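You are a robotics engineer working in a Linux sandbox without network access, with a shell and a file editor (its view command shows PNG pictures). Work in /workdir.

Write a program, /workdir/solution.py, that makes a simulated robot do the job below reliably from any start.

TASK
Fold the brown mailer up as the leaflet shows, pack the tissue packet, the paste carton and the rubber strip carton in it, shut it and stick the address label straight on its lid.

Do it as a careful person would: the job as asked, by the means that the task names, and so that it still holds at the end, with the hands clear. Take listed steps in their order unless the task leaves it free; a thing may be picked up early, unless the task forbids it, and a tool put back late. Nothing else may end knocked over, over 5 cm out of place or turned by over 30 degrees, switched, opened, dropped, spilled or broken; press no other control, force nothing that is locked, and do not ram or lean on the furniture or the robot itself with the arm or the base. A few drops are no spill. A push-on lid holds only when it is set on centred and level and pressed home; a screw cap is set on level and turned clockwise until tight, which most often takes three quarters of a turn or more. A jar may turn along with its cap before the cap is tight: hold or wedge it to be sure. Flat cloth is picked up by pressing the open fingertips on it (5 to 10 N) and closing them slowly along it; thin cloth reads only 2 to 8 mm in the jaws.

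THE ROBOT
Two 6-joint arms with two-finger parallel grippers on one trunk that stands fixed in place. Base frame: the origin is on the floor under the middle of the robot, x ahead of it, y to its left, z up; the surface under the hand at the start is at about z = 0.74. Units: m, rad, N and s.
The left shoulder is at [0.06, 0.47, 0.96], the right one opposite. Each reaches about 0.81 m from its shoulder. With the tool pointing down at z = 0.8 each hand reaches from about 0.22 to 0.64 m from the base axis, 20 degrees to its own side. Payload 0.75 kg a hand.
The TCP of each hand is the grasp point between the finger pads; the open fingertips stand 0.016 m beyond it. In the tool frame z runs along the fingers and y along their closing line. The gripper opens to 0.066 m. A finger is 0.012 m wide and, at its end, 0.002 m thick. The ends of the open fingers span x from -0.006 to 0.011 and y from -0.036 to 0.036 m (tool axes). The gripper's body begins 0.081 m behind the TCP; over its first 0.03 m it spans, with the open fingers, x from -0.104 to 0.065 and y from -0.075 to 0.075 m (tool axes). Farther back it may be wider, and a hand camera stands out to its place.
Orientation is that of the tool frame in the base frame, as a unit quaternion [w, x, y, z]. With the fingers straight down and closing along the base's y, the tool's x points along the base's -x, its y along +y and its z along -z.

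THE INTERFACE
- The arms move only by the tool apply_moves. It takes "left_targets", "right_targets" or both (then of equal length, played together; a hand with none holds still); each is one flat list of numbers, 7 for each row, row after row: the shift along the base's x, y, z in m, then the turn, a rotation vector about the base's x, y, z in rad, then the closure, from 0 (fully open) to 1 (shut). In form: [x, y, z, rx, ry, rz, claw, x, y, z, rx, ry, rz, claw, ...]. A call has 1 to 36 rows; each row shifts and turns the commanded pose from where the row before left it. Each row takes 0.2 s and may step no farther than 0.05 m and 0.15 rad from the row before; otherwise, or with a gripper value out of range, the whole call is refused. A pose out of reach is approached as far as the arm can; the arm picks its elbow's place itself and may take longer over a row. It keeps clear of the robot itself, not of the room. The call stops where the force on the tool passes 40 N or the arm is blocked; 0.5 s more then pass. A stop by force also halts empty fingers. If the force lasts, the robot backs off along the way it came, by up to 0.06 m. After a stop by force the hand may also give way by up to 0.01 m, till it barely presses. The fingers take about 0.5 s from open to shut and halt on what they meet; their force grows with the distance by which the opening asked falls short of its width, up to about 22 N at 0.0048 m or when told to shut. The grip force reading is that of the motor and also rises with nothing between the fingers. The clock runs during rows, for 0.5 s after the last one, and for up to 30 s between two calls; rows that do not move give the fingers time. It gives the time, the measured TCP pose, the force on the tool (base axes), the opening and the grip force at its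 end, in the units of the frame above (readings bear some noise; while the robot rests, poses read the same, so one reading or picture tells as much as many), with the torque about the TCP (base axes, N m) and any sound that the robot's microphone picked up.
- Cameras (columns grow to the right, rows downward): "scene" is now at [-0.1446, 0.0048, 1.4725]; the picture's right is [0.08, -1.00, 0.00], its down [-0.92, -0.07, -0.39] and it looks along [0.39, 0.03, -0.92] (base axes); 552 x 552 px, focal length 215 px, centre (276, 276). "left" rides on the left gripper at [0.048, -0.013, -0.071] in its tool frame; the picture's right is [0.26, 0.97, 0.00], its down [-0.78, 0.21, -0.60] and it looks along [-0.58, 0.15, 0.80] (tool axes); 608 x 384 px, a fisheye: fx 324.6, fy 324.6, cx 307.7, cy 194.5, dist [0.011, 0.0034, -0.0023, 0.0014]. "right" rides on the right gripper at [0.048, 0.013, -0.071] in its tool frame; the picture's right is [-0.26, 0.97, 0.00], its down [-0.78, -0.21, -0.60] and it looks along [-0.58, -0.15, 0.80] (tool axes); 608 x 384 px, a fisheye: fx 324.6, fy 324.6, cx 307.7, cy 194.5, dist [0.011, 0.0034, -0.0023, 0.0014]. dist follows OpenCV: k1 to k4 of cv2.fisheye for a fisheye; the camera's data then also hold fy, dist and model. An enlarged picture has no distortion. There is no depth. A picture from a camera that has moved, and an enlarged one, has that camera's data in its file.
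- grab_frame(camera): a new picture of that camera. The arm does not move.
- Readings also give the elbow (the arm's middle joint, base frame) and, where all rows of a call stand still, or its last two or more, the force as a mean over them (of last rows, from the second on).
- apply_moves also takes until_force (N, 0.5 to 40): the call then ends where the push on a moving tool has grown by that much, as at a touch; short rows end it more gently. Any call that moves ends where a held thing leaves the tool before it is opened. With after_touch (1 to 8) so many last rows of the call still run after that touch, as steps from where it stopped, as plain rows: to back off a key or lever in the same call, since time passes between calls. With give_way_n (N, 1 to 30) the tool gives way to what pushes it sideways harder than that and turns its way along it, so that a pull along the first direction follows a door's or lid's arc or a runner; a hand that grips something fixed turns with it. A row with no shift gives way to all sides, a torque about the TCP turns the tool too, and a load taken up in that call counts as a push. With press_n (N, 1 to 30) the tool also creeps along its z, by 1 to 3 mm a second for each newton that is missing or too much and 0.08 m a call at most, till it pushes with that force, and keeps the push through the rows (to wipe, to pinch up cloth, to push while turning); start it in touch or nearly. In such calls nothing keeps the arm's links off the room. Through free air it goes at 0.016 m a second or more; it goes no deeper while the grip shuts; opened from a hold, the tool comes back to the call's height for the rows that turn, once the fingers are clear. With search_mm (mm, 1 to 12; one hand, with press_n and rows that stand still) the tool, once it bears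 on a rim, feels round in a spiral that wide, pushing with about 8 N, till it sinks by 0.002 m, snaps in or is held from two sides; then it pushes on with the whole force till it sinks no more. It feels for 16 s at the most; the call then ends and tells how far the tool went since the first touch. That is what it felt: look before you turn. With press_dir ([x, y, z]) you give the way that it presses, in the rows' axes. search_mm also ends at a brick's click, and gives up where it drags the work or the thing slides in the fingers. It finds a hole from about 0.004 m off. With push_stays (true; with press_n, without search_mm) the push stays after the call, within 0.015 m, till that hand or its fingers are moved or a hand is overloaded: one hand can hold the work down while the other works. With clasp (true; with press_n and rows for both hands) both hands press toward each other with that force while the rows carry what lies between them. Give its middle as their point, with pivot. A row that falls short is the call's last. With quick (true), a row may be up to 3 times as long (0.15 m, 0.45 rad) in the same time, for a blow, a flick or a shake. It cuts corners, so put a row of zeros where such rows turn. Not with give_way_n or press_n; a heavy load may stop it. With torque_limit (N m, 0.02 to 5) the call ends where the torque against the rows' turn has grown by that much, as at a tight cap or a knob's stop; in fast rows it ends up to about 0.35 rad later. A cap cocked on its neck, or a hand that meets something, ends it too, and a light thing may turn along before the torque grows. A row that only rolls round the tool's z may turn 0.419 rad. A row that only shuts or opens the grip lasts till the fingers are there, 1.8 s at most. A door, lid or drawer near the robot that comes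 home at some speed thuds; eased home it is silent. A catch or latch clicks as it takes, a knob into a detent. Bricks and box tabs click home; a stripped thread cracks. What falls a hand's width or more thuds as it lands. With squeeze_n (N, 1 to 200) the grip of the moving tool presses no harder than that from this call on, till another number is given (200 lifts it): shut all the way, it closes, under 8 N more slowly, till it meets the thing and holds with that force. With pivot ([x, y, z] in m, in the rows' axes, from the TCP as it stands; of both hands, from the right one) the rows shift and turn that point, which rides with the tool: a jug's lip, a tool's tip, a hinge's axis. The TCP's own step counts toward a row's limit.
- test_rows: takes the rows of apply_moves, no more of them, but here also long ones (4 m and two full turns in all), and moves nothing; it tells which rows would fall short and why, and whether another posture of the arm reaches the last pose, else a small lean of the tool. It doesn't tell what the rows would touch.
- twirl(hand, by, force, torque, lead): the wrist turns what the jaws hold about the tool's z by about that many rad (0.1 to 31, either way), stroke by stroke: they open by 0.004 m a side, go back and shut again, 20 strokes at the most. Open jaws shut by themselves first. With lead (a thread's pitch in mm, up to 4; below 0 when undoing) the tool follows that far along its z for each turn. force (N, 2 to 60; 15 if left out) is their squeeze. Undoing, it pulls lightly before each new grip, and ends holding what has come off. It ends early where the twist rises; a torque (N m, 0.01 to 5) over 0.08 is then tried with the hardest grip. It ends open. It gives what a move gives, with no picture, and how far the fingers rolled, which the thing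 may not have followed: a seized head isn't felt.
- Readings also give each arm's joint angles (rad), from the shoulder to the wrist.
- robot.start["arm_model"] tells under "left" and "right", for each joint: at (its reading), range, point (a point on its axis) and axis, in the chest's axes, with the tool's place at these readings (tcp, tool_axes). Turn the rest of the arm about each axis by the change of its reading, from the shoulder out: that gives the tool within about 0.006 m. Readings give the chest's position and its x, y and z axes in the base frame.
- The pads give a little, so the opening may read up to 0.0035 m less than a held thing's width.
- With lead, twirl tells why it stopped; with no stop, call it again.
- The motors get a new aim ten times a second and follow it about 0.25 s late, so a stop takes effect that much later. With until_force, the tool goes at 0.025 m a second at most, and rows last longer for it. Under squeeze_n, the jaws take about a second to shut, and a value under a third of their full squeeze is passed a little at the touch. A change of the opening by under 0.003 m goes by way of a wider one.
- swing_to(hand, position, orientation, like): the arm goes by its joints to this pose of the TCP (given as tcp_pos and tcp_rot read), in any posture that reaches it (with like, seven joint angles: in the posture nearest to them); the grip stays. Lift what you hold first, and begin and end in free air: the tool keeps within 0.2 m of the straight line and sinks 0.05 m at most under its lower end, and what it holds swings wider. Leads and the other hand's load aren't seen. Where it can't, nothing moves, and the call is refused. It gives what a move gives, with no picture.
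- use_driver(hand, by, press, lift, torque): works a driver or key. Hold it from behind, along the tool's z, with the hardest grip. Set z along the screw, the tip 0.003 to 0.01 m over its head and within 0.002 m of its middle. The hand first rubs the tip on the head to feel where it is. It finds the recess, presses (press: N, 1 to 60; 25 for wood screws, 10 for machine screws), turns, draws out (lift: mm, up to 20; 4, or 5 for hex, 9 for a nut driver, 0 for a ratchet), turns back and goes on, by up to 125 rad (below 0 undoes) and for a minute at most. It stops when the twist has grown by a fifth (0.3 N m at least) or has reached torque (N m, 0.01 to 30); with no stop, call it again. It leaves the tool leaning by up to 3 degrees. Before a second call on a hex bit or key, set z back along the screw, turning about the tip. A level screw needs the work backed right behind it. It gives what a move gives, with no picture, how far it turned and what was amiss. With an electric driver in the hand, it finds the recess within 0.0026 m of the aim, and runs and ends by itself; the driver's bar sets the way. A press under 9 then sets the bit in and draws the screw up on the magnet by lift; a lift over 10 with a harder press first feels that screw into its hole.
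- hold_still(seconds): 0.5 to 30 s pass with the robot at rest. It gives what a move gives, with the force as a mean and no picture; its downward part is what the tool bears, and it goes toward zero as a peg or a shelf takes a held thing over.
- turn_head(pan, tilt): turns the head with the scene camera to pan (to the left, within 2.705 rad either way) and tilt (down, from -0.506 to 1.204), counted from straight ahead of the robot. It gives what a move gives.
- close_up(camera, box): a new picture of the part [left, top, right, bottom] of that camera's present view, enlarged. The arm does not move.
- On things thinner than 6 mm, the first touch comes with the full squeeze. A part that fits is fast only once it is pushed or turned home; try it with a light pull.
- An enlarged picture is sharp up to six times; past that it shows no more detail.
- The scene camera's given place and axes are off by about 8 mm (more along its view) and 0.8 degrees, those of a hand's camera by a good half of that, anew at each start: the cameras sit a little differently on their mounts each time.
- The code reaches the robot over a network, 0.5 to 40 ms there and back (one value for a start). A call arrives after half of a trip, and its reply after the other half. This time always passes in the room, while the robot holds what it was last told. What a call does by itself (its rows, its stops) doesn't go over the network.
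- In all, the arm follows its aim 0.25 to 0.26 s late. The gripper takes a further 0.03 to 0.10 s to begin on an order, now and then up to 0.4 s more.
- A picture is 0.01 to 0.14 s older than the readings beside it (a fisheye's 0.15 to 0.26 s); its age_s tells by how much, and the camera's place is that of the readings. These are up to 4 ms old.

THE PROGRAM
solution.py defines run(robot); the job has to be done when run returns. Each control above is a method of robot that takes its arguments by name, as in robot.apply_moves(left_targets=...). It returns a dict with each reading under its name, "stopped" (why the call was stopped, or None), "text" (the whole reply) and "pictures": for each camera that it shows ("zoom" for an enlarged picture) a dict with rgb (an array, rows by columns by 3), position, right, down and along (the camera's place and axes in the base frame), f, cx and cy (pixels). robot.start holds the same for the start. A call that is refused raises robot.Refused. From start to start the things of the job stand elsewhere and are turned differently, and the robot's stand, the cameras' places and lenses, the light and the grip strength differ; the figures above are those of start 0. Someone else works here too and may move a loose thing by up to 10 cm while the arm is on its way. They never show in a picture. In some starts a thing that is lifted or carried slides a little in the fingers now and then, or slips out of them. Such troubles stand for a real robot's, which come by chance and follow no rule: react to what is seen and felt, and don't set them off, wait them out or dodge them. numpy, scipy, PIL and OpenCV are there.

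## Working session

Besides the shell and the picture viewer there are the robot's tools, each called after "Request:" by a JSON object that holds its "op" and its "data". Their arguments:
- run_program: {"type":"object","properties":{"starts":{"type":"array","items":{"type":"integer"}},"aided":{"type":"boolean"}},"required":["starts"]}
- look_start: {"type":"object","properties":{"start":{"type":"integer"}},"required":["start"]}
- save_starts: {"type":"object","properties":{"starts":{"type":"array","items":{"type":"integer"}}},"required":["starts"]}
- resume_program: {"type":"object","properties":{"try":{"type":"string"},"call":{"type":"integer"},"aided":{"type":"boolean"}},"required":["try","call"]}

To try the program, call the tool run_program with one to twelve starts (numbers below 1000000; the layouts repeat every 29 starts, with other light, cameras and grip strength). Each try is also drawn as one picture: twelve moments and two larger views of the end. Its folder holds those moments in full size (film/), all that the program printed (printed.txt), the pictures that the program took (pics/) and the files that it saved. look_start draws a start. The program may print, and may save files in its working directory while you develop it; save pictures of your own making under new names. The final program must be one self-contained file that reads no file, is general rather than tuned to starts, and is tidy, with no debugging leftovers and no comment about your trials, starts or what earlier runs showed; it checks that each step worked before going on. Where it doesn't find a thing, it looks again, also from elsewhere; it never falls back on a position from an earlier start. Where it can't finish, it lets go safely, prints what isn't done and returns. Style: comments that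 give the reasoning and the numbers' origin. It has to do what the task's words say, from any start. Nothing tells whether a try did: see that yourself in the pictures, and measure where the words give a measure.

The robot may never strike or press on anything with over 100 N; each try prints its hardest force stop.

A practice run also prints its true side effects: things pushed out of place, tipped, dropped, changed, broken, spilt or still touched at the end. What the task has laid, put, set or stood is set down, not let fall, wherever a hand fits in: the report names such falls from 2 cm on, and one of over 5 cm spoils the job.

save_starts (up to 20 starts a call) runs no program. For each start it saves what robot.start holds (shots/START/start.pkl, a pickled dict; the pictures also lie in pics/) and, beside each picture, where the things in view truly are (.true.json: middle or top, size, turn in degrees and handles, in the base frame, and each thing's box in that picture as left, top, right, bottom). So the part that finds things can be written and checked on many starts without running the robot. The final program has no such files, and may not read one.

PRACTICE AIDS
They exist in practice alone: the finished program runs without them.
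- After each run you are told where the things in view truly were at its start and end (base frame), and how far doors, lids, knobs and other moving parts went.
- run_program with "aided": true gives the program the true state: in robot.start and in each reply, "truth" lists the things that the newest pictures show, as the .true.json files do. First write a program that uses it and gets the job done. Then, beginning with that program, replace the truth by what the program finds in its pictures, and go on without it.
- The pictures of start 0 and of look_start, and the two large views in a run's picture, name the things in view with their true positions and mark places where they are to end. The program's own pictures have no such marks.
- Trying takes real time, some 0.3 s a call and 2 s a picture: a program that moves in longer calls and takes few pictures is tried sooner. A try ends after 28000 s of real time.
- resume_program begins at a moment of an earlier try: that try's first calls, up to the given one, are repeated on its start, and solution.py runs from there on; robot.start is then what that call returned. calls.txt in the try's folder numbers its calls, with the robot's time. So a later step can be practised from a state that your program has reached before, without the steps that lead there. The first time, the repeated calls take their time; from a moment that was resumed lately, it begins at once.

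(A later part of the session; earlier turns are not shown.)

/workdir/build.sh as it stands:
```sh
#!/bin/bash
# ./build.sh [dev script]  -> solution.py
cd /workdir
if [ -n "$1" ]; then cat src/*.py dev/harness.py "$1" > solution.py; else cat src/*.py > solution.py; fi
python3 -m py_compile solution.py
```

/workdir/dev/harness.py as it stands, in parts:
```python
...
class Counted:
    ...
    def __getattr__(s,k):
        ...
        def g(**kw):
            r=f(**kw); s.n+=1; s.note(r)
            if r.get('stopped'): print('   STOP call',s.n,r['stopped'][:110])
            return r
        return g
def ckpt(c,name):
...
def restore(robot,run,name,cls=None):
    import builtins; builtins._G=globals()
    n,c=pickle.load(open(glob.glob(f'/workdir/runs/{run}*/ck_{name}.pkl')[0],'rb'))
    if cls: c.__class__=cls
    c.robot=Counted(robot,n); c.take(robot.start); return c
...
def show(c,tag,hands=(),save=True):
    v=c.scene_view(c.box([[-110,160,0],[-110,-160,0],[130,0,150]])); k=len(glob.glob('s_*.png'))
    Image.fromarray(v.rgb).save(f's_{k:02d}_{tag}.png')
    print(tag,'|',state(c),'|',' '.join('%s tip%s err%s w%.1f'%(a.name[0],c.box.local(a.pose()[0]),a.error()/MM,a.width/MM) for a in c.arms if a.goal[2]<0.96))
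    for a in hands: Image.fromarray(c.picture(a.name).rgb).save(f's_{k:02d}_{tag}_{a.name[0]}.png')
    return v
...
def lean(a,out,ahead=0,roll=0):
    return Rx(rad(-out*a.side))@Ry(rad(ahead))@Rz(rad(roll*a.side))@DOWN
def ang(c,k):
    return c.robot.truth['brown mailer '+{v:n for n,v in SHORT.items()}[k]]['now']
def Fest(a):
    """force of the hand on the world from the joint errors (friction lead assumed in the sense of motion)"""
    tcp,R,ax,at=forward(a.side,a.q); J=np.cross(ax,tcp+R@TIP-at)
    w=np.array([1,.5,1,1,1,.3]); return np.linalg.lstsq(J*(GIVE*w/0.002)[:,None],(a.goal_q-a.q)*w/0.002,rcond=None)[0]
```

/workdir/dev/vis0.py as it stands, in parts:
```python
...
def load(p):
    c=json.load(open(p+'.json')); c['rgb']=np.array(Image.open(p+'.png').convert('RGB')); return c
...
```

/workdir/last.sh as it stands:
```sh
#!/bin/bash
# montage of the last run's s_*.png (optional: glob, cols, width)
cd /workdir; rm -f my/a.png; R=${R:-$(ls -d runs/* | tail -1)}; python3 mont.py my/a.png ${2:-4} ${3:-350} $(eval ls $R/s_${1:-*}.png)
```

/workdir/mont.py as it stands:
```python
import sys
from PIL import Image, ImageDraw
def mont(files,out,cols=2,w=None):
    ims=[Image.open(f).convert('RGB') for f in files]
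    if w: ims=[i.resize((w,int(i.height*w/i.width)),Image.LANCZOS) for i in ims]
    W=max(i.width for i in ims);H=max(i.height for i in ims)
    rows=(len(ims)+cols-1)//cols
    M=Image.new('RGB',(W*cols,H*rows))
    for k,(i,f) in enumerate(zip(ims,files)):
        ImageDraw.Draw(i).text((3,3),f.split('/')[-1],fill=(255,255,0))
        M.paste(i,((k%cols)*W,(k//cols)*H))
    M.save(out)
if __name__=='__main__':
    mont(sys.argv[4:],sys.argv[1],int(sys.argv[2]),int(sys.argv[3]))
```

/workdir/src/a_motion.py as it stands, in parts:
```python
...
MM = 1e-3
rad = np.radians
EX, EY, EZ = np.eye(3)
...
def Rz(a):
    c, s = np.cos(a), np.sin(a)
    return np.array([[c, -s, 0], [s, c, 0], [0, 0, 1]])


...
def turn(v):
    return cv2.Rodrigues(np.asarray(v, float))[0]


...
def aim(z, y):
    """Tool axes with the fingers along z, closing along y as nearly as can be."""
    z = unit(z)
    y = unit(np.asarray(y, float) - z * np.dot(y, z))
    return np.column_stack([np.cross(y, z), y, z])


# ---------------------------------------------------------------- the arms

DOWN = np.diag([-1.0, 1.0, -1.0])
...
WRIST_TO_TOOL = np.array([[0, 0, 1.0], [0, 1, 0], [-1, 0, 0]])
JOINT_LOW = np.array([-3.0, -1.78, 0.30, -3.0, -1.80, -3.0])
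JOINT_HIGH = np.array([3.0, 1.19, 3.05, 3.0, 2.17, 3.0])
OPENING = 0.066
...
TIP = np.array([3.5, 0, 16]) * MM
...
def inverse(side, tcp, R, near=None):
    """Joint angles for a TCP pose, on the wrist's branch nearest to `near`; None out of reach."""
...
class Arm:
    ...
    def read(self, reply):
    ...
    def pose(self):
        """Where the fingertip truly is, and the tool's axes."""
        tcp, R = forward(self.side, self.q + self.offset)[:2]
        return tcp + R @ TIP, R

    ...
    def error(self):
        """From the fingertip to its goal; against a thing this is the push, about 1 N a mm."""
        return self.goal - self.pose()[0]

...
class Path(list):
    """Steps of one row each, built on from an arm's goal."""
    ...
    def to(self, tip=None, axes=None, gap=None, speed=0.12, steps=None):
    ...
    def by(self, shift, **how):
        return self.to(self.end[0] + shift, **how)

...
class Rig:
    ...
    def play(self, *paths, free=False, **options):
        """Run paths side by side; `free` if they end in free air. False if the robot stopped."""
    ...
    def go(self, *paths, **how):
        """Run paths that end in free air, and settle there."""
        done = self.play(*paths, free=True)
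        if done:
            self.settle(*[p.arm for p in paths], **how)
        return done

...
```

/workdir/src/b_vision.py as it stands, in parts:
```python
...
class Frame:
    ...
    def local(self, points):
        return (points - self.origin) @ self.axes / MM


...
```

Request:
{"op": "resume_program", "data": {"try": "008_start13", "call": 34, "aided": true}}

```text
start 13: the program ran to its end; ended at 116 s after 44 calls; force stops 0; side effects: parcel is still touched; parcel back is still touched; picture: runs/015_start13/film.png
truly, at the start (base frame, m): brown mailer middle [0.341, -0.026, 0.75], turned -90.0 degrees; tissue packet middle [0.413, 0.273, 0.757], turned 120.0 degrees; brown mailer inside top [0.345, -0.026, 0.752], turned -90.0 degrees; paste carton middle [0.302, 0.379, 0.758], turned -155.0 degrees; rubber strip carton middle [0.531, 0.151, 0.757], turned -98.0 degrees; address label middle [0.411, -0.346, 0.824], turned -90.0 degrees; brown mailer right outer wall middle [0.34, -0.148, 0.75], turned to 0.0 degrees (shut 90.0, open 0.0); brown mailer right back ear middle [0.415, -0.137, 0.75], turned to 0.0 degrees (shut 90.0, open 0.0); brown mailer right wall top middle [0.339, -0.181, 0.75], turned to -0.0 degrees (shut 90.0, open 0.0); brown mailer right front ear middle [0.265, -0.136, 0.75], turned to -0.0 degrees (shut 90.0, open 0.0); brown mailer back wall middle [0.417, -0.026, 0.75], turned to -0.0 degrees (shut 90.0, open 0.0); brown mailer front wall middle [0.264, -0.025, 0.75], turned to 0.0 degrees (shut 90.0, open 0.0); packing board middle [0.413, -0.026, 0.744], turned -90.0 degrees; brown mailer right inner wall middle [0.339, -0.212, 0.75], turned to -0.0 degrees (shut 90.0, open 0.0);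 brown mailer left inner wall middle [0.342, 0.16, 0.75], turned to -0.0 degrees (shut 90.0, open 0.0); brown mailer left wall top middle [0.342, 0.129, 0.75], turned to -0.0 degrees (shut 90.0, open 0.0)
truly, at the end (base frame, m): brown mailer middle [0.341, -0.023, 0.75], turned -89.0 degrees; tissue packet middle [0.413, 0.273, 0.757], turned 120.0 degrees; brown mailer inside top [0.345, -0.023, 0.752], turned -89.0 degrees; paste carton middle [0.302, 0.38, 0.758], turned -155.0 degrees; rubber strip carton middle [0.531, 0.151, 0.757], turned -98.0 degrees; address label middle [0.411, -0.346, 0.824], turned -90.0 degrees; packing board middle [0.413, -0.026, 0.744], turned -90.0 degrees; brown mailer back wall middle [0.418, -0.022, 0.75], turned to 0.0 degrees (shut 90.0, open 0.0); brown mailer right back ear middle [0.417, -0.124, 0.767], turned to 54.5 degrees (shut 90.0, open 0.0); brown mailer lid middle [0.493, -0.021, 0.751], turned to 0.0 degrees (shut 90.0, open 0.0); brown mailer right outer wall middle [0.343, -0.146, 0.751], turned to 0.0 degrees (shut 90.0, open 0.0); brown mailer right lid wing middle [0.494, -0.124, 0.751], turned to 0.1 degrees (shut 90.0, open 0.0); brown mailer left back ear middle [0.415, 0.088, 0.751], turned to 0.1 degrees (shut 90.0, open 0.0); brown mailer right wall top middle [0.343, -0.178, 0.751], turned to -0.0 degrees (shut 90.0, open 0.0); brown mailer front wall middle [0.265, -0.024, 0.751], turned to 0.0 degrees (shut 90.0, open 0.0); brown mailer left outer wall middle [0.34, 0.099, 0.751], turned to 0.2 degrees (shut 90.0, open 0.0)
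truly, parts that move: brown mailer right outer wall turns from 90 (shut) to 0 (open) degrees: 0 at the start, 0 to 0 on the way, 0 at the end; brown mailer right back ear turns from 90 (shut) to 0 (open) degrees: 0 at the start, 0 to 98.2 on the way, 54.5 at the end; brown mailer right wall top turns from 90 (shut) to 0 (open) degrees: -0 at the start, -0 to -0 on the way, -0 at the end; brown mailer right front ear turns from 90 (shut) to 0 (open) degrees: -0 at the start, -0 to -0 on the way, -0 at the end; brown mailer back wall turns from 90 (shut) to 0 (open) degrees: -0 at the start, -0 to -0 on the way, 0 at the end; brown mailer front wall turns from 90 (shut) to 0 (open) degrees: 0 at the start, 0 to 0 on the way, 0 at the end; brown mailer right inner wall turns from 90 (shut) to 0 (open) degrees: -0 at the start, -0 to -0 on the way, -0 at the end; brown mailer left inner wall turns from 90 (shut) to 0 (open) degrees: -0 at the start, -0 to -0 on the way, -0 at the end
-86.6 err [-3.3 10.   5.5] F [-1.6  4.4  1.4] w21.4
25 ear 14.8 along 41.9 across -1.0 hy -86.6 err [-3.4 10.1  5.5] F [-1.6  4.5  1.4] w21.5
28 ear 17.7 along 42.9 across -1.2 hy -85.6 err [-3.3 10.6  5.1] F [-1.2  4.9  0.9] w21.5
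31 ear 21.8 along 42.7 across -1.1 hy -85.6 err [-3.4 10.4  3.8] F [-1.   5.3  0.3] w21.9
34 ear 25.8 along 42.5 across -1.0 hy -85.6 err [-3.4 10.2  2.6] F [-0.7  5.4 -0.3] w21.5
37 ear 30.2 along 42.5 across -1.0 hy -85.6 err [-3.6  9.9  1.2] F [-0.1  5.9 -1.4] w21.5
40 ear 33.1 along 42.1 across -0.7 hy -85.6 err [-3.7  9.6  0.8] F [ 0.3  6.2 -2. ] w21.9
43 ear 37.2 along 42.2 across -0.6 hy -85.6 err [-3.9  9.4 -0.4] F [ 0.5  6.4 -2.6] w21.8
46 ear 43.0 along 42.1 across -0.3 hy -85.6 err [-4.1  7.9 -2.5] F [ 0.9  6.4 -3.6] w21.6
49 ear 45.3 along 42.1 across -0.3 hy -85.6 err [-3.9  8.2 -2.5] F [ 0.3  5.8 -2.9] w21.8
52 ear 49.1 along 42.8 across -0.8 hy -84.6 err [-4.2  7.7 -3.5] F [ 0.7  5.8 -3.7] w21.6
55 ear 52.1 along 42.6 across -0.8 hy -84.6 err [-4.2  7.4 -3.7] F [ 0.5  5.4 -3.4] w21.6
58 ear 56.9 along 42.5 across -0.7 hy -84.6 err [-4.3  6.2 -4.8] F [ 0.7  5.1 -4. ] w21.5
61 ear 60.9 along 42.4 across -0.8 hy -84.6 err [-4.3  5.5 -5.5] F [ 0.3  4.4 -3.8] w21.4
64 ear 68.2 along 42.6 across -0.8 hy -84.6 err [-4.5  2.6 -7.3] F [-0.   3.  -3.9] w20.9
67 ear 73.5 along 42.8 across -1.0 hy -84.6 err [-4.2  1.  -8.1] F [-0.3  2.  -3.7] w20.4
70 ear 77.3 along 42.8 across -0.7 hy -84.6 err [-4.3 -0.1 -8.4] F [-0.9  1.  -3.2] w20.3
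73 ear 81.8 along 42.9 across -1.2 hy -84.6 err [-4.3 -0.9 -8.7] F [-1.2  0.3 -2.9] w20.1
76 ear 85.0 along 42.8 across -1.1 hy -84.6 err [-4.1 -1.5 -8.5] F [-1.1  0.  -2.9] w20.1
79 ear 88.1 along 42.8 across -1.2 hy -84.6 err [-4.2 -1.7 -8.5] F [-1.3 -0.1 -2.7] w20.2
82 ear 91.4 along 42.7 across -1.3 hy -84.6 err [-4.4 -2.  -8.3] F [-1.  -0.1 -3. ] w20.1
85 ear 94.8 along 43.0 across -1.3 hy -84.6 err [-4.2 -2.5 -8.5] F [-1.1 -0.5 -2.9] w19.7
88 ear 98.2 along 42.7 across -1.3 hy -84.6 err [-4.1 -3.  -8.1] F [-1.  -0.6 -2.9] w19.7
top | rbe=98 box[-3.  8.  1.] yaw1 tilt0 | l tip[ 45.8 -10.8   1.9] err[ -5.7   6.9 -15.9] w0.1 r tip[ 73.7 -70.   45.8] err[-4.1 -3.  -8.1] w19.7
rel | rbe=54 box[-3.  8.  1.] yaw1 tilt0 | l tip[ 45.8 -10.9   1.9] err[ -5.7   7.  -15.9] w0.1 r tip[ 69.7 -82.5  56.1] err[ 0.1 -0.6  1.6] w19.9
rel10 | rbe=54 box[-3.  8.  1.] yaw1 tilt0 | l tip[ 45.8 -10.9   1.9] err[ -5.7   7.  -15.9] w0.1 r tip[ 69.7 -82.5  56.1] err[ 0.1 -0.6  1.6] w19.9
CKPT ear call 78 t=115.8
```

```bash
cd /workdir && head -9 runs/015*/printed.txt; cat > dev/e2.py <<'EOF'
def run(robot):
    c=restore(robot,'015','ear'); L,R=c.left,c.right; B=c.box
    ax=lean(R,35)
    def arc(r,t,o=3.3): return B(70,-85-r*np.cos(rad(t))-o*np.sin(rad(t)),1.3+r*np.sin(rad(t))-o*np.cos(rad(t)))
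    c.play(Path(R).by([0,-0.02,0.01]).to(B(70,-135,50),ax,0).to(arc(40,35)),free=True)
    cur=35
    for top in (85,110,125,140,155,170,180):
        p=Path(R)
        for t in np.arange(cur,top+1,5): p.to(arc(35,t),steps=1)
        c.play(p); a=ang(c,'rbe'); F=Fest(R); e=R.error()/MM
        p=Path(R); cur=top-80
        for t in np.arange(top,cur-1,-5): p.to(arc(35,t),steps=1)
        c.play(p); print(top,'max',a,'F',F,e,'rest',ang(c,'rbe'))
    c.robot.hold_still(seconds=30); print(ang(c,'rbe'))
    show(c,'rel10')
EOF
./build.sh dev/e2.py
```

```text
push | box[-3.  6.  1.] yaw0 tilt0 | l tip[44.9 -9.7  1.9] err[ -4.7   5.8 -15.9] w0.1 r tip[  72.6 -119.6    1.9] err[-2.7  8.4 -0.8] w21.9
p ear -0.0 along 41.7 across -1.5 hy -87.6 err [-2.7  8.4 -0.8] F [ 1.3  6.3 -3.5] w21.9
4 ear 0.6 along 42.6 across -1.5 hy -86.6 err [-3.   8.4  3.3] F [-1.2  4.   0.5] w21.7
7 ear 1.8 along 42.8 across -1.3 hy -86.6 err [-3.1  8.8  4.1] F [-1.7  3.7  1.3] w21.4
10 ear 2.9 along 42.5 across -1.1 hy -86.6 err [-3.3  8.8  5.1] F [-1.9  3.6  1.7] w21.4
13 ear 5.4 along 42.2 across -1.2 hy -86.6 err [-3.   8.9  5.2] F [-1.6  3.9  1.5] w21.4
16 ear 8.4 along 42.3 across -1.3 hy -86.6 err [-3.3  9.3  5. ] F [-1.5  4.1  1.3] w21.4
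19 ear 10.5 along 42.0 across -1.2 hy -86.6 err [-3.3  9.3  5.2] F [-1.2  4.5  0.9] w21.5
22 ear 12.2 along 42.1 across -1.0 hy -86.6 err [-3.3 10.   5.5] F [-1.6  4.4  1.4] w21.4
```

Request:
{"op": "resume_program", "data": {"try": "015_start13", "call": 78, "aided": true}}

```text
start 13: the program ran to its end; ended at 215 s after 17 calls; force stops 0; side effects: parcel is still touched; parcel back is still touched; parcel right back ear is still touched; picture: runs/016_start13/film.png
truly, at the start (base frame, m): brown mailer middle [0.341, -0.026, 0.75], turned -90.0 degrees; tissue packet middle [0.413, 0.273, 0.757], turned 120.0 degrees; brown mailer inside top [0.345, -0.026, 0.752], turned -90.0 degrees; paste carton middle [0.302, 0.379, 0.758], turned -155.0 degrees; rubber strip carton middle [0.531, 0.151, 0.757], turned -98.0 degrees; address label middle [0.411, -0.346, 0.824], turned -90.0 degrees; brown mailer right outer wall middle [0.34, -0.148, 0.75], turned to 0.0 degrees (shut 90.0, open 0.0); brown mailer right back ear middle [0.415, -0.137, 0.75], turned to 0.0 degrees (shut 90.0, open 0.0); brown mailer right wall top middle [0.339, -0.181, 0.75], turned to -0.0 degrees (shut 90.0, open 0.0); brown mailer right front ear middle [0.265, -0.136, 0.75], turned to -0.0 degrees (shut 90.0, open 0.0); brown mailer back wall middle [0.417, -0.026, 0.75], turned to -0.0 degrees (shut 90.0, open 0.0); brown mailer front wall middle [0.264, -0.025, 0.75], turned to 0.0 degrees (shut 90.0, open 0.0); packing board middle [0.413, -0.026, 0.744], turned -90.0 degrees; brown mailer right inner wall middle [0.339, -0.212, 0.75], turned to -0.0 degrees (shut 90.0, open 0.0); brown mailer left inner wall middle [0.342, 0.16, 0.75],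 turned to -0.0 degrees (shut 90.0, open 0.0); brown mailer left wall top middle [0.342, 0.129, 0.75], turned to -0.0 degrees (shut 90.0, open 0.0)
truly, at the end (base frame, m): brown mailer middle [0.341, -0.023, 0.75], turned -89.0 degrees; tissue packet middle [0.413, 0.273, 0.757], turned 120.0 degrees; brown mailer inside top [0.345, -0.023, 0.752], turned -89.0 degrees; paste carton middle [0.302, 0.38, 0.758], turned -155.0 degrees; rubber strip carton middle [0.531, 0.151, 0.757], turned -98.0 degrees; address label middle [0.411, -0.346, 0.824], turned -90.0 degrees; packing board middle [0.413, -0.026, 0.744], turned -90.0 degrees; brown mailer back wall middle [0.418, -0.022, 0.75], turned to 0.0 degrees (shut 90.0, open 0.0); brown mailer right back ear middle [0.417, -0.109, 0.771], turned to 98.8 degrees (shut 90.0, open 0.0); brown mailer right outer wall middle [0.342, -0.146, 0.751], turned to 0.0 degrees (shut 90.0, open 0.0); brown mailer right lid wing middle [0.493, -0.124, 0.751], turned to 0.1 degrees (shut 90.0, open 0.0); brown mailer lid middle [0.492, -0.021, 0.75], turned to -0.0 degrees (shut 90.0, open 0.0); brown mailer right wall top middle [0.343, -0.178, 0.751], turned to -0.0 degrees (shut 90.0, open 0.0); brown mailer left back ear middle [0.414, 0.088, 0.751], turned to 0.1 degrees (shut 90.0, open 0.0); brown mailer front wall middle [0.265, -0.024, 0.751], turned to 0.0 degrees (shut 90.0, open 0.0); brown mailer right inner wall middle [0.343, -0.21, 0.751], turned to -0.0 degrees (shut 90.0, open 0.0)
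truly, parts that move: brown mailer right outer wall turns from 90 (shut) to 0 (open) degrees: 0 at the start, 0 to 0 on the way, 0 at the end; brown mailer right back ear turns from 90 (shut) to 0 (open) degrees: 0 at the start, 0 to 172 on the way, 98.8 at the end; brown mailer right wall top turns from 90 (shut) to 0 (open) degrees: -0 at the start, -0 to -0 on the way, -0 at the end; brown mailer right front ear turns from 90 (shut) to 0 (open) degrees: -0 at the start, -0 to -0 on the way, -0 at the end; brown mailer back wall turns from 90 (shut) to 0 (open) degrees: -0 at the start, -0 to -0 on the way, 0 at the end; brown mailer front wall turns from 90 (shut) to 0 (open) degrees: 0 at the start, 0 to 0 on the way, 0 at the end; brown mailer right inner wall turns from 90 (shut) to 0 (open) degrees: -0 at the start, -0 to -0 on the way, -0 at the end; brown mailer left inner wall turns from 90 (shut) to 0 (open) degrees: -0 at the start, -0 to -0 on the way, -0 at the end
85 max 84.5 F [-1.  -1.5  1.4] [ 0.6 -0.3  0.1] rest 54.5
110 max 108.7 F [-0.9 -0.8  1.2] [-1.  -0.7 -0.6] rest 58.9
125 max 122.7 F [-0.7 -0.   0.6] [-1.7 -0.3 -0.6] rest 65.8
140 max 136.3 F [ 0.1  0.  -1.3] [-1.1 -0.5 -1.2] rest 74.0
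155 max 149.2 F [ 1.1  2.2 -0.8] [-1.  -0.2 -1.9] rest 81.9
170 max 165.4 F [ 0.6  0.8 -0.5] [-0.9 -1.3 -1.5] rest 92.2
180 max 172.0 F [-1.5 -2.7 -1.3] [-1.  -1.1 -3.5] rest 100.5
98.8
rel10 | rbe=99 box[-3.  8.  1.] yaw1 tilt0 | l tip[ 45.5 -11.5   2. ] err[ -5.4   7.6 -16. ] w0.1 r tip[ 70.7 -81.2  35.7] err[-0.7 -0.9  0.6] w0.1
```

```bash
cd /workdir
cat > dev/e2.py <<'EOF'
def run(robot):
    c=restore(robot,'015','ear'); L,R=c.left,c.right; B=c.box
    ax=lean(R,35)
    def arc(r,t,o=3.3): return B(70,-85-r*np.cos(rad(t))-o*np.sin(rad(t)),1.3+r*np.sin(rad(t))-o*np.cos(rad(t)))
    def sweep(a,b,o=3.3):
        p=Path(R)
        for t in np.linspace(a,b,int(abs(b-a)/5)+1): p.to(arc(35,t,o),steps=1)
        c.play(p)
    c.play(Path(R).by([0,-0.02,0.01]).to(B(70,-135,50),ax,0).to(arc(40,35)),free=True)
    for dwell in (0,5,30,30):
        sweep(35,122)
        if dwell: c.robot.hold_still(seconds=dwell)
        a=ang(c,'rbe'); sweep(122,35); r=ang(c,'rbe'); c.robot.hold_still(seconds=10); print(dwell,a,r,ang(c,'rbe'))
    for low in(45,25,3):
        c.play(Path(R).by([0,-0.02,0.0]).to(B(70,-135,60),lean(R,10)).to(B(70,-80,60)).to(arc(35,100,-4)),free=True)
        sweep(100,low,-4); a=ang(c,'rbe'); sweep(low,100,-4); print('back',a,ang(c,'rbe'))
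        c.play(Path(R).to(B(70,-80,60)))
    c.robot.hold_still(seconds=30); print(ang(c,'rbe'))
EOF
./build.sh dev/e2.py
```

```text
(no output)
```

Request:
{"op": "resume_program", "data": {"try": "015_start13", "call": 78, "aided": true}}

```text
start 13: the program ran to its end; ended at 335 s after 29 calls; force stops 0; side effects: parcel is still touched; parcel back is still touched; picture: runs/017_start13/film.png
truly, at the start (base frame, m): brown mailer middle [0.341, -0.026, 0.75], turned -90.0 degrees; tissue packet middle [0.413, 0.273, 0.757], turned 120.0 degrees; brown mailer inside top [0.345, -0.026, 0.752], turned -90.0 degrees; paste carton middle [0.302, 0.379, 0.758], turned -155.0 degrees; rubber strip carton middle [0.531, 0.151, 0.757], turned -98.0 degrees; address label middle [0.411, -0.346, 0.824], turned -90.0 degrees; brown mailer right outer wall middle [0.34, -0.148, 0.75], turned to 0.0 degrees (shut 90.0, open 0.0); brown mailer right back ear middle [0.415, -0.137, 0.75], turned to 0.0 degrees (shut 90.0, open 0.0); brown mailer right wall top middle [0.339, -0.181, 0.75], turned to -0.0 degrees (shut 90.0, open 0.0); brown mailer right front ear middle [0.265, -0.136, 0.75], turned to -0.0 degrees (shut 90.0, open 0.0); brown mailer back wall middle [0.417, -0.026, 0.75], turned to -0.0 degrees (shut 90.0, open 0.0); brown mailer front wall middle [0.264, -0.025, 0.75], turned to 0.0 degrees (shut 90.0, open 0.0); packing board middle [0.413, -0.026, 0.744], turned -90.0 degrees; brown mailer right inner wall middle [0.339, -0.212, 0.75], turned to -0.0 degrees (shut 90.0, open 0.0); brown mailer left inner wall middle [0.342, 0.16, 0.75], turned to -0.0 degrees (shut 90.0, open 0.0); brown mailer left wall top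 middle [0.342, 0.129, 0.75], turned to -0.0 degrees (shut 90.0, open 0.0)
truly, at the end (base frame, m): brown mailer middle [0.341, -0.024, 0.75], turned -89.0 degrees; tissue packet middle [0.413, 0.273, 0.757], turned 120.0 degrees; brown mailer inside top [0.345, -0.023, 0.752], turned -89.0 degrees; paste carton middle [0.302, 0.38, 0.758], turned -155.0 degrees; rubber strip carton middle [0.531, 0.151, 0.757], turned -98.0 degrees; address label middle [0.411, -0.347, 0.824], turned -90.0 degrees; packing board middle [0.413, -0.026, 0.744], turned -90.0 degrees; brown mailer back wall middle [0.417, -0.022, 0.75], turned to 0.0 degrees (shut 90.0, open 0.0); brown mailer right back ear middle [0.417, -0.13, 0.76], turned to 29.2 degrees (shut 90.0, open 0.0); brown mailer lid middle [0.492, -0.021, 0.75], turned to -0.0 degrees (shut 90.0, open 0.0); brown mailer right outer wall middle [0.342, -0.146, 0.751], turned to 0.0 degrees (shut 90.0, open 0.0); brown mailer right lid wing middle [0.493, -0.124, 0.751], turned to 0.1 degrees (shut 90.0, open 0.0); brown mailer left back ear middle [0.414, 0.088, 0.751], turned to 0.1 degrees (shut 90.0, open 0.0); brown mailer right wall top middle [0.343, -0.178, 0.751], turned to -0.0 degrees (shut 90.0, open 0.0); brown mailer front wall middle [0.264, -0.025, 0.751], turned to 0.0 degrees (shut 90.0, open 0.0); brown mailer left outer wall middle [0.339, 0.099, 0.751], turned to 0.1 degrees (shut 90.0, open 0.0)
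truly, parts that move: brown mailer right outer wall turns from 90 (shut) to 0 (open) degrees: 0 at the start, 0 to 0 on the way, 0 at the end; brown mailer right back ear turns from 90 (shut) to 0 (open) degrees: 0 at the start, 0 to 122.5 on the way, 29.2 at the end; brown mailer right wall top turns from 90 (shut) to 0 (open) degrees: -0 at the start, -0 to -0 on the way, -0 at the end; brown mailer right front ear turns from 90 (shut) to 0 (open) degrees: -0 at the start, -0 to -0 on the way, -0 at the end; brown mailer back wall turns from 90 (shut) to 0 (open) degrees: -0 at the start, -0 to -0 on the way, 0 at the end; brown mailer front wall turns from 90 (shut) to 0 (open) degrees: 0 at the start, 0 to 0 on the way, 0 at the end; brown mailer right inner wall turns from 90 (shut) to 0 (open) degrees: -0 at the start, -0 to -0 on the way, -0 at the end; brown mailer left inner wall turns from 90 (shut) to 0 (open) degrees: -0 at the start, -0 to -0 on the way, -0 at the end
0 118.7 62.8 62.8
5 119.5 69.7 69.7
30 122.5 72.5 72.5
30 122.4 72.5 72.5
back 47.5 58.1
back 29.2 51.5
back 7.0 29.1
29.2
```

```bash
cd /workdir
cat > dev/geo.py <<'EOF'
"""Dev only: clearance checker. Everything in the box frame, mm."""
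from scipy.spatial import ConvexHull
def _box(x,y,z): return np.array([[a,b,c] for a in x for b in y for c in z],float)
def hand_parts(side,gap):
    P={}
    sec=[(16,-1.6,8.4,0,2),(-30,-18,17.7,4.5,21),(-38,-21,19.5,5.3,23.6),(-47,-27,26,6.2,25.5),(-55,-27,26,7,26),(-75,-20,17,7,26)]
    for s in(1,-1): P['f+' if s>0 else 'f-']=np.array([[x,s*(y+gap/2),z] for z,x0,x1,y0,y1 in sec for x in(x0,x1) for y in(y0,y1)])
    P['rail']=_box((-20,17),(-75,75),(-74,-97)); P['plate']=_box((-36,29),(-60,60),(-94,-97))
    P['motor']=_box((-38,10),(-21,21),(-86,-132)); P['wrist']=_box((-22,22),(-33,33),(-132,-225))
    P['d405']=np.array([[x,y,z] for x,z in((-105,-96),(-115,-118),(-73,-137),(-62,-115),(-38,-115),(-38,-133)) for y in(-21,21)],float)
    P['eye']=np.array([[x,y-13*side,z] for x,z in((54,-72),(63,-83),(52,-94),(17,-90),(17,-84),(42,-81)) for y in(-11,11)],float)
    return P
def _pts(V,step=5):
    H=ConvexHull(V); out=[V]
    for t in H.simplices:
        for i,j in((0,1),(1,2),(2,0)):
            a,b=V[t[i]],V[t[j]]; out.append(np.linspace(a,b,int(np.linalg.norm(b-a)/step)+2))
    return np.concatenate(out),H.equations
_HC={}
def hand_at(side,tip,R,gap):
    k=(side,round(gap))
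    if k not in _HC: _HC[k]={n:_pts(V) for n,V in hand_parts(side,k[1]).items()}
    o=np.asarray(tip)-R@(TIP/MM); out={}
    for n,(p,E) in _HC[k].items():
        N=E[:,:3]@R.T; out[n]=(p@R.T+o,np.c_[N,E[:,3]-N@o])
    return out
def _panels():
    P={'floor':(None,None,[(-47.5,-93),(47.5,-93),(47.5,93),(-47.5,93)]),
       'F':('floor',((-47.5,0),(0,1)),[(-47.5,-90),(-47.5,90),(-104.6,90),(-104.6,-90)]),
       'B':('floor',((47.5,0),(0,-1)),[(47.5,-90),(47.5,90),(105.6,90),(105.6,-90)]),
       'Lid':('B',((105.6,0),(0,-1)),[(105.6,-82),(105.6,82),(197,82),(197,-82)]),
       'Tk':('Lid',((197,0),(0,-1)),[(197,-77.4),(197,77.4),(228,77.4),(243,70),(250,55),(250,-55),(243,-70),(228,-77.4)])}
    for n,s in(('l',1),('r',-1)):
        m=lambda pts,k=1:[(x*k,y*s) for x,y in pts]; h=lambda y:((0,y*s),(s,0))
        ear=[(50.5,90),(54.2,133.1),(87.3,133.1),(102,108),(102.9,90)]
        P[n+'fe']=('F',h(90),m(ear,-1)); P[n+'be']=('B',h(90),m(ear))
        P[n+'w']=('Lid',h(82),m([(108,82),(110,92),(115.5,103),(122,110.9),(131,119.3),(147.2,130.7),(173.2,130.7),(190.3,82)]))
        P[n+'o']=('floor',h(93),m([(-48.8,93),(48.8,93),(48.8,151),(-48.8,151)]))
        P[n+'t']=(n+'o',h(151),m([(-47,151),(47,151),(47,158),(-47,158)]))
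        P[n+'i']=(n+'t',h(158),m([(-44.8,158),(44.8,158),(41.8,213.7),(-41.8,213.7)]))
    return P
PAN=_panels()
def panel_pose(n,A):
    par,h,_=PAN[n]
    if par is None: return np.eye(3),np.zeros(3)
    R0,t0=panel_pose(par,A); p=np.r_[h[0],1.3]; Rh=turn(np.r_[h[1],0]*rad(A.get(n,0)))
    return R0@Rh,t0+R0@(p-Rh@p)
_PC={n:_pts(np.array([[x,y,z] for x,y in v[2] for z in(0,2.6)]),3) for n,v in PAN.items()}
def box_at(A):
    out={}
    for n,(p,E) in _PC.items():
        R,t=panel_pose(n,A); N=E[:,:3]@R.T; out[n]=(p@R.T+t,np.c_[N,E[:,3]-N@t])
    return out
def room(bx=340,shift=(0,0)):
    s=np.r_[shift,0]
    return {'mat':_pts(_box((-400,400),(-600,600),(-50,0)),999),'feeder':_pts(_box((82,180),(-368,-272),(0,78))-s),'label':_pts(_box((49,95),(-358,-282),(73,76))-s),
            'platform':_pts(_box((-500,168-bx),(-600,600),(105,145)),10)}
def gap_between(a,b):
    return min((a[0]@b[1][:,:3].T+b[1][:,3]).max(1).min(),(b[0]@a[1][:,:3].T+a[1][:,3]).max(1).min())
def near(A,B,lim=6,skip=()):
    out=[]
    for n,a in A.items():
        for m,b in B.items():
            if (n,m) in skip or np.any(a[0].min(0)-b[0].max(0)>lim) or np.any(b[0].min(0)-a[0].max(0)>lim): continue
            d=gap_between(a,b)
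            if d<lim: out.append((round(d),n,m))
    return ' '.join('%s/%s:%d'%(n,m,d) for d,n,m in sorted(out))
EOF
cat > dev/e2.py <<'EOF'
def run(robot):
    c=restore(robot,'008','cal'); L,R=c.left,c.right; B=c.box
    ax=aim([np.sin(rad(12)),-0.2,-1],[1,0,0]); g=0.02; f=ax[:,1]*g/2
    if ax[1,0]>0: ax=ax@Rz(np.pi)
    P=lambda *p: B(*p)+f
    c.go(Path(R).to(B(-5,-40,40),lean(R,45),0).to(B(-5,-40,10)),Path(L).to(P(-113,40,40),ax,g).to(P(-113,40,8)))
    c.play(Path(R).to(B(-5,-40,-14),speed=0.02),Path(L).to(P(-111,40,-1),speed=0.02))
    c.play(Path(R).to(B(-9,-40,-14)),Path(L).to(P(-92,40,-1),speed=0.02))
    show(c,'push')
    def pr(t):
        p=B.local(L.pose()[0]-f); a=rad(ang(c,'F')); h=B.local(np.array(c.robot.truth['brown mailer front wall']['pivot'])+[*c.truth_off,0])
        d=p-[h[0],0,1.3]; F=Fest(L); print(t,'F %.1f along %.1f across %.1f'%(np.degrees(a),-d[0]*np.cos(a)+d[2]*np.sin(a),d[2]*np.cos(a)+d[0]*np.sin(a)),'h',h,'err',L.error()/MM,'F',F,'perp %.1f'%(F[0]*np.sin(a)+F[2]*np.cos(a)),'w%.1f'%(L.width/MM))
        return np.degrees(a)
    pr('p'); best=0
    for b in range(8,110,8):
        t=P(-47.5-57*np.cos(rad(b)),40,1+57*np.sin(rad(b)))+[0.013*np.cos(rad(b*0.6)),0,-0.013*np.sin(rad(b*0.6))]
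        c.play(Path(L).to(t,speed=0.008)); a=pr(b); best=max(a,best)
        if a<best-5: break
    show(c,'top')
    c.robot.hold_still(seconds=4); pr('held')
    c.play(Path(L).by([-0.01,0,0.025]));show(c,'rel')
    ckpt(c,'front')
EOF
./build.sh dev/e2.py
```

```text
(no output)
```

Request:
{"op": "resume_program", "data": {"try": "008_start13", "call": 34, "aided": true}}

```text
start 13: the program ran to its end; ended at 87 s after 26 calls; force stops 0; side effects: none; picture: runs/018_start13/film.png
truly, at the start (base frame, m): brown mailer middle [0.341, -0.026, 0.75], turned -90.0 degrees; tissue packet middle [0.413, 0.273, 0.757], turned 120.0 degrees; brown mailer inside top [0.345, -0.026, 0.752], turned -90.0 degrees; paste carton middle [0.302, 0.379, 0.758], turned -155.0 degrees; rubber strip carton middle [0.531, 0.151, 0.757], turned -98.0 degrees; address label middle [0.411, -0.346, 0.824], turned -90.0 degrees; brown mailer right outer wall middle [0.34, -0.148, 0.75], turned to 0.0 degrees (shut 90.0, open 0.0); brown mailer right back ear middle [0.415, -0.137, 0.75], turned to 0.0 degrees (shut 90.0, open 0.0); brown mailer right wall top middle [0.339, -0.181, 0.75], turned to -0.0 degrees (shut 90.0, open 0.0); brown mailer right front ear middle [0.265, -0.136, 0.75], turned to -0.0 degrees (shut 90.0, open 0.0); brown mailer back wall middle [0.417, -0.026, 0.75], turned to -0.0 degrees (shut 90.0, open 0.0); brown mailer front wall middle [0.264, -0.025, 0.75], turned to 0.0 degrees (shut 90.0, open 0.0); packing board middle [0.413, -0.026, 0.744], turned -90.0 degrees; brown mailer right inner wall middle [0.339, -0.212, 0.75], turned to -0.0 degrees (shut 90.0, open 0.0); brown mailer left inner wall middle [0.342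, 0.16, 0.75], turned to -0.0 degrees (shut 90.0, open 0.0); brown mailer left wall top middle [0.342, 0.129, 0.75], turned to -0.0 degrees (shut 90.0, open 0.0)
truly, at the end (base frame, m): brown mailer middle [0.341, -0.026, 0.75], turned -90.0 degrees; tissue packet middle [0.413, 0.273, 0.757], turned 120.0 degrees; brown mailer inside top [0.345, -0.026, 0.752], turned -90.0 degrees; paste carton middle [0.302, 0.379, 0.758], turned -155.0 degrees; address label middle [0.411, -0.346, 0.824], turned -90.0 degrees; brown mailer right outer wall middle [0.34, -0.148, 0.75], turned to 0.0 degrees (shut 90.0, open 0.0); brown mailer front wall middle [0.264, -0.025, 0.75], turned to 0.0 degrees (shut 90.0, open 0.0); brown mailer right front ear middle [0.265, -0.136, 0.75], turned to -0.0 degrees (shut 90.0, open 0.0); packing board middle [0.413, -0.026, 0.744], turned -90.0 degrees; brown mailer back wall middle [0.417, -0.026, 0.75], turned to -0.0 degrees (shut 90.0, open 0.0); brown mailer right back ear middle [0.415, -0.137, 0.75], turned to 0.0 degrees (shut 90.0, open 0.0); brown mailer right wall top middle [0.339, -0.181, 0.75], turned to -0.0 degrees (shut 90.0, open 0.0); brown mailer left front ear middle [0.266, 0.085, 0.75], turned to -0.0 degrees (shut 90.0, open 0.0); brown mailer left outer wall middle [0.342, 0.097, 0.75], turned to 0.0 degrees (shut 90.0, open 0.0); brown mailer right inner wall middle [0.339, -0.212, 0.75], turned to -0.0 degrees (shut 90.0, open 0.0); brown mailer left wall top middle [0.342, 0.129, 0.75], turned to -0.0 degrees (shut 90.0, open 0.0)
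truly, parts that move: brown mailer right outer wall turns from 90 (shut) to 0 (open) degrees: 0 at the start, 0 to 0 on the way, 0 at the end; brown mailer right back ear turns from 90 (shut) to 0 (open) degrees: 0 at the start, 0 to 0 on the way, 0 at the end; brown mailer right wall top turns from 90 (shut) to 0 (open) degrees: -0 at the start, -0 to -0 on the way, -0 at the end; brown mailer right front ear turns from 90 (shut) to 0 (open) degrees: -0 at the start, -0 to -0 on the way, -0 at the end; brown mailer back wall turns from 90 (shut) to 0 (open) degrees: -0 at the start, -0 to -0 on the way, -0 at the end; brown mailer front wall turns from 90 (shut) to 0 (open) degrees: 0 at the start, 0 to 0 on the way, 0 at the end; brown mailer right inner wall turns from 90 (shut) to 0 (open) degrees: -0 at the start, -0 to -0 on the way, -0 at the end; brown mailer left inner wall turns from 90 (shut) to 0 (open) degrees: -0 at the start, -0 to -0 on the way, -0 at the end
push | box[-3.  5.  1.] yaw0 tilt0 | l tip[-90.7  42.5  16.5] err[  8.4  -2.  -15.6] w19.6 r tip[ -7.6 -39.7   5. ] err[ -1.5  -0.3 -19. ] w0.0
p F 0.0 along 52.5 across 13.3 h [-48.   -0.8   1. ] err [  8.4  -2.  -15.6] F [ 11.5 -15.1 -16.9] perp -16.9 w19.6
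8 F 0.0 along 48.5 across 32.6 h [-48.   -0.8   1. ] err [  5.5   3.3 -26.1] F [ 13.  -18.5 -23.2] perp -23.2 w19.6
16 F 0.0 along 47.4 across 37.7 h [-48.   -0.8   1. ] err [  5.9   2.5 -24.5] F [ 12.5 -17.6 -21.8] perp -21.8 w19.6
24 F 0.0 along 43.5 across 45.2 h [-48.   -0.8   1. ] err [  4.6   4.  -25.5] F [ 12.3 -17.8 -22.3] perp -22.3 w19.6
32 F 0.0 along 40.3 across 50.6 h [-48.   -0.8   1. ] err [  4.8   3.7 -25. ] F [ 12.7 -18.8 -22.7] perp -22.7 w19.6
40 F 0.0 along 36.4 across 55.5 h [-48.   -0.8   1. ] err [  5.1   3.  -24.5] F [ 12.2 -19.2 -22.8] perp -22.8 w19.6
48 F 0.0 along 29.9 across 60.5 h [-48.   -0.8   1. ] err [  3.7   3.3 -24.7] F [ 11.7 -19.2 -22.7] perp -22.7 w19.6
56 F 0.0 along 24.3 across 64.6 h [-48.   -0.8   1. ] err [  3.8   3.3 -24.9] F [ 11.6 -18.2 -21.7] perp -21.7 w19.6
64 F 0.0 along 17.5 across 69.6 h [-48.   -0.8   1. ] err [  3.2   3.2 -26.7] F [ 12.6 -20.2 -23.5] perp -23.5 w19.6
72 F 0.0 along 13.2 across 60.6 h [-48.   -0.8   1. ] err [  5.6  -1.1 -15.6] F [ 10.1 -16.3 -16.8] perp -16.8 w19.6
80 F 0.0 along 5.7 across 60.8 h [-48.   -0.8   1. ] err [  5.   -1.4 -14.6] F [  9.2 -15.7 -16.1] perp -16.1 w19.6
88 F 0.0 along -2.5 across 61.5 h [-48.   -0.8   1. ] err [  3.8  -1.1 -15.2] F [  9.2 -15.8 -16.3] perp -16.3 w19.6
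96 F 0.0 along -8.9 across 61.0 h [-48.   -0.8   1. ] err [  4.5  -0.8 -15.6] F [ 11.3 -18.  -18. ] perp -18.0 w19.6
104 F 0.0 along -15.6 across 58.4 h [-48.   -0.8   1. ] err [  4.7  -0.7 -14.9] F [ 11.2 -17.7 -17.6] perp -17.6 w19.6
top | box[-3.  5.  1.] yaw0 tilt0 | l tip[-22.6  41.3  61.6] err[  4.7  -0.7 -14.9] w19.6 r tip[ -7.8 -38.9   9.2] err[ -1.2  -1.  -23.2] w0.0
held F 0.0 along -15.6 across 58.4 h [-48.   -0.8   1. ] err [  4.7  -0.7 -14.9] F [ 11.2 -17.7 -17.6] perp -17.6 w19.6
rel | box[-3.  5.  1.] yaw0 tilt0 | l tip[-32.7  40.5  91.4] err[  4.8  -0.1 -19.6] w19.6 r tip[ -7.9 -38.8   9.8] err[ -1.2  -1.1 -23.8] w0.0
CKPT front call 60 t=87.1
```

```bash
cd /workdir && ./last.sh '*' 3 400; cat > dev/chk.py <<'EOF'
import sys,glob
exec(''.join(open(f).read() for f in sorted(glob.glob('/workdir/src/*.py')))+open('/workdir/dev/harness.py').read()+open('/workdir/dev/geo.py').read())
class A_: 
    def __init__(s,side): s.side=side
aL,aR=A_(1),A_(-1)
def reach(side,tip,ax,bx,by):
    q=inverse(side,np.array([bx,by,749])*MM+np.asarray(tip)*MM-ax@TIP,ax)
    return None if q is None else q.round(2)
EOF
python3 - <<'EOF'
exec(open('/workdir/dev/chk.py').read())
ax=aim([np.sin(rad(12)),-0.2,-1],[1,0,0])
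if ax[1,0]>0: ax=ax@Rz(np.pi)
print(ax)
print(near(hand_at(1,[-100,40,2],ax,20),hand_at(-1,[-5,-40,2],lean(aR,45),0),30))
print(near(hand_at(1,[-100,40,2],ax,20),room(341),30))
np.set_printoptions(precision=2)
print(reach(1,[-100,40,2],ax,341,-26),reach(-1,[-5,-40,2],lean(aR,45),341,-26))
EOF
```

```text
[[ 0.  -1.   0.2]
 [-1.  -0.  -0.2]
 [ 0.2 -0.2 -1. ]]

f+/mat:-1 plate/platform:0 rail/platform:2 f-/mat:3 wrist/platform:7 d405/platform:19 f+/platform:20 motor/platform:20
[-1.25  0.62  1.74  0.25  0.55 -3.04] [ 0.73  0.64  1.98  1.69  0.56 -0.8 ]
```

View /workdir/my/a.png

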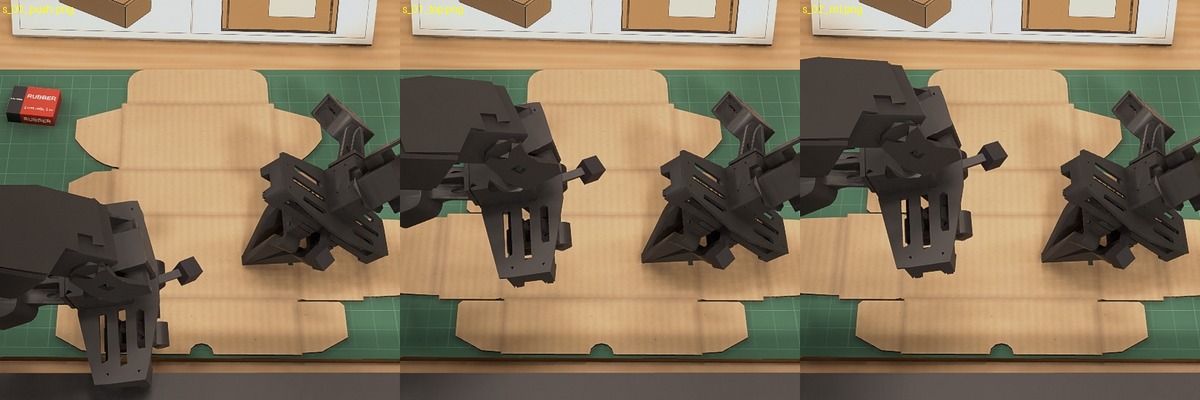

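```bash
cd /workdir && sed -n 35,42p runs/018*/calls.txt | cut -c1-260; python3 - <<'EOF'
import pickle
s=pickle.load(open('shots/13/start.pkl','rb'))
print(s.keys())
for j in s['arm_model']['left']['joints'] if 'joints' in s['arm_model']['left'] else s['arm_model']['left'].items(): print(j)
EOF
```

```text
35 46.0 s apply_moves
36 46.8 s apply_moves
37 47.6 s apply_moves
38 48.3 s apply_moves
39 49.1 s apply_moves
40 49.8 s apply_moves
41 51.4 s apply_moves
42 51.4 s close_up
dict_keys(['stopped', 'text', 't', 'left_tcp_pos', 'left_tcp_rot', 'left_wrist_force', 'left_moment', 'left_width', 'left_gripper_force', 'left_joint angles', 'left_elbow', 'right_tcp_pos', 'right_tcp_rot', 'right_wrist_force', 'right_moment', 'right_width', 'right_gripper_force', 'right_joint angles', 'right_elbow', 'chest position', 'chest axes', 'head pan, tilt', 'pictures', 'arm_model'])
('at', [0.87476, 0.12182, 0.0, 1.45299, -0.00105, 1.57882, 0.87284])
('range', [[-3.05433, 3.05433], [-1.81514, 1.22173], [0.0, 0.0], [0.03491, 3.10669], [-3.05433, 3.05433], [-1.8326, 2.19911], [-3.05433, 3.05433]])
('point', [[0.06, 0.47, -0.048], [0.06, 0.47, 0.0], [0.06, 0.47, 0.0], [0.1213, 0.3967, 0.2905], [0.2495, 0.2432, 0.2897], [0.3136, 0.1665, 0.2893], [0.3129, 0.1675, 0.1846]])
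('axis', [[0.0, 0.0, -1.0], [0.7674, 0.6412, 0.0], [0.0, 0.0, 0.0], [0.7674, 0.6412, 0.0], [-0.6412, 0.7674, 0.004], [0.7674, 0.6412, 0.001], [0.007, -0.0099, 0.9999]])
('slides', [False, False, False, False, False, False, False])
('tcp', [0.3123, 0.1684, 0.0896])
('tool_axes', [[-1.0, 0.0011, 0.0062], [0.0011, 1.0, 0.0099], [-0.0062, 0.0099, -0.9999]])
```

```bash
cd /workdir && python3 - <<'EOF'
import re
s=open('src/a_motion.py').read()
s=s.replace("JOINT_LOW = np.array([-3.0, -1.78, 0.30, -3.0, -1.80, -3.0])\nJOINT_HIGH = np.array([3.0, 1.19, 3.05, 3.0, 2.17, 3.0])","JOINT_LOW = np.array([-3.0, -1.75, 0.30, -2.9, -1.76, -2.9])\nJOINT_HIGH = np.array([3.0, 1.16, 3.0, 2.9, 2.12, 2.9])")
s=s.replace('''# ---------------------------------------------------------------- the arms
''','''def point(z, top):
    """Tool axes with the fingers along z and the bulky camera bracket (-x) toward `top`."""
    return aim(z, np.cross(top, z))


# ---------------------------------------------------------------- the arms
''')
open('src/a_motion.py','w').write(s)
s=open('dev/harness.py').read()
s=s.replace("            return r\n        return g","            if k=='apply_moves' and ('short' in r['text'] or 'reach' in r['text']): print('   TEXT',s.n,r['text'][:200])\n            return r\n        return g")
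open('dev/harness.py','w').write(s)
s=open('dev/e2.py').read()
s=s.replace("""ax=aim([np.sin(rad(12)),-0.2,-1],[1,0,0]); g=0.02; f=ax[:,1]*g/2
    if ax[1,0]>0: ax=ax@Rz(np.pi)
""","""ax=point([np.sin(rad(8)),-0.2,-1],[0,-1,0]); g=0.05; f=ax[:,1]*g/2*np.sign(ax[0,1])+[0,0,0.001]
""").replace("B(-5,-40,40),lean(R,45),0).to(B(-5,-40,10))","B(5,-60,40),point([0,1,-1],EZ),0).to(B(5,-60,10))").replace("B(-5,-40,-14)","B(5,-60,-14)").replace("B(-9,-40,-14)","B(1,-60,-14)").replace(",40,40),ax",",25,40),ax").replace(",40,8)",",25,8)").replace(",40,-1)",",25,-1)").replace(",40,1+57",",25,1+57").replace("range(8,110,8)","range(8,90,8)")
open('dev/e2.py','w').write(s)
EOF
python3 - <<'EOF'
exec(open('/workdir/dev/chk.py').read())
np.set_printoptions(precision=2)
ax=point([np.sin(rad(8)),-0.2,-1],[0,-1,0]); print(ax)
for t in([-80,25,4],[-50,25,50],[-25,25,60]):
  print(near(hand_at(1,t,ax,50),hand_at(-1,[5,-60,2],point([0,1,-1],EZ),0),30),'|',near(hand_at(1,t,ax,50),room(341),30))
print(reach(1,[-80,25,2],ax,341,-26),reach(-1,[5,-60,2],point([0,1,-1],EZ),341,-26))
EOF
./build.sh dev/e2.py
```

```text
[[ 0.03  0.99  0.14]
 [ 0.98  0.   -0.19]
 [-0.19  0.14 -0.97]]
 | f-/mat:-1 rail/platform:3 f+/mat:7 plate/platform:15 f-/platform:27
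 | 
d405/d405:14 | 
[-1.19  0.68  1.59  0.09  0.64  0.33] [ 0.69  0.63  2.01  1.66  0.58 -2.39]
```

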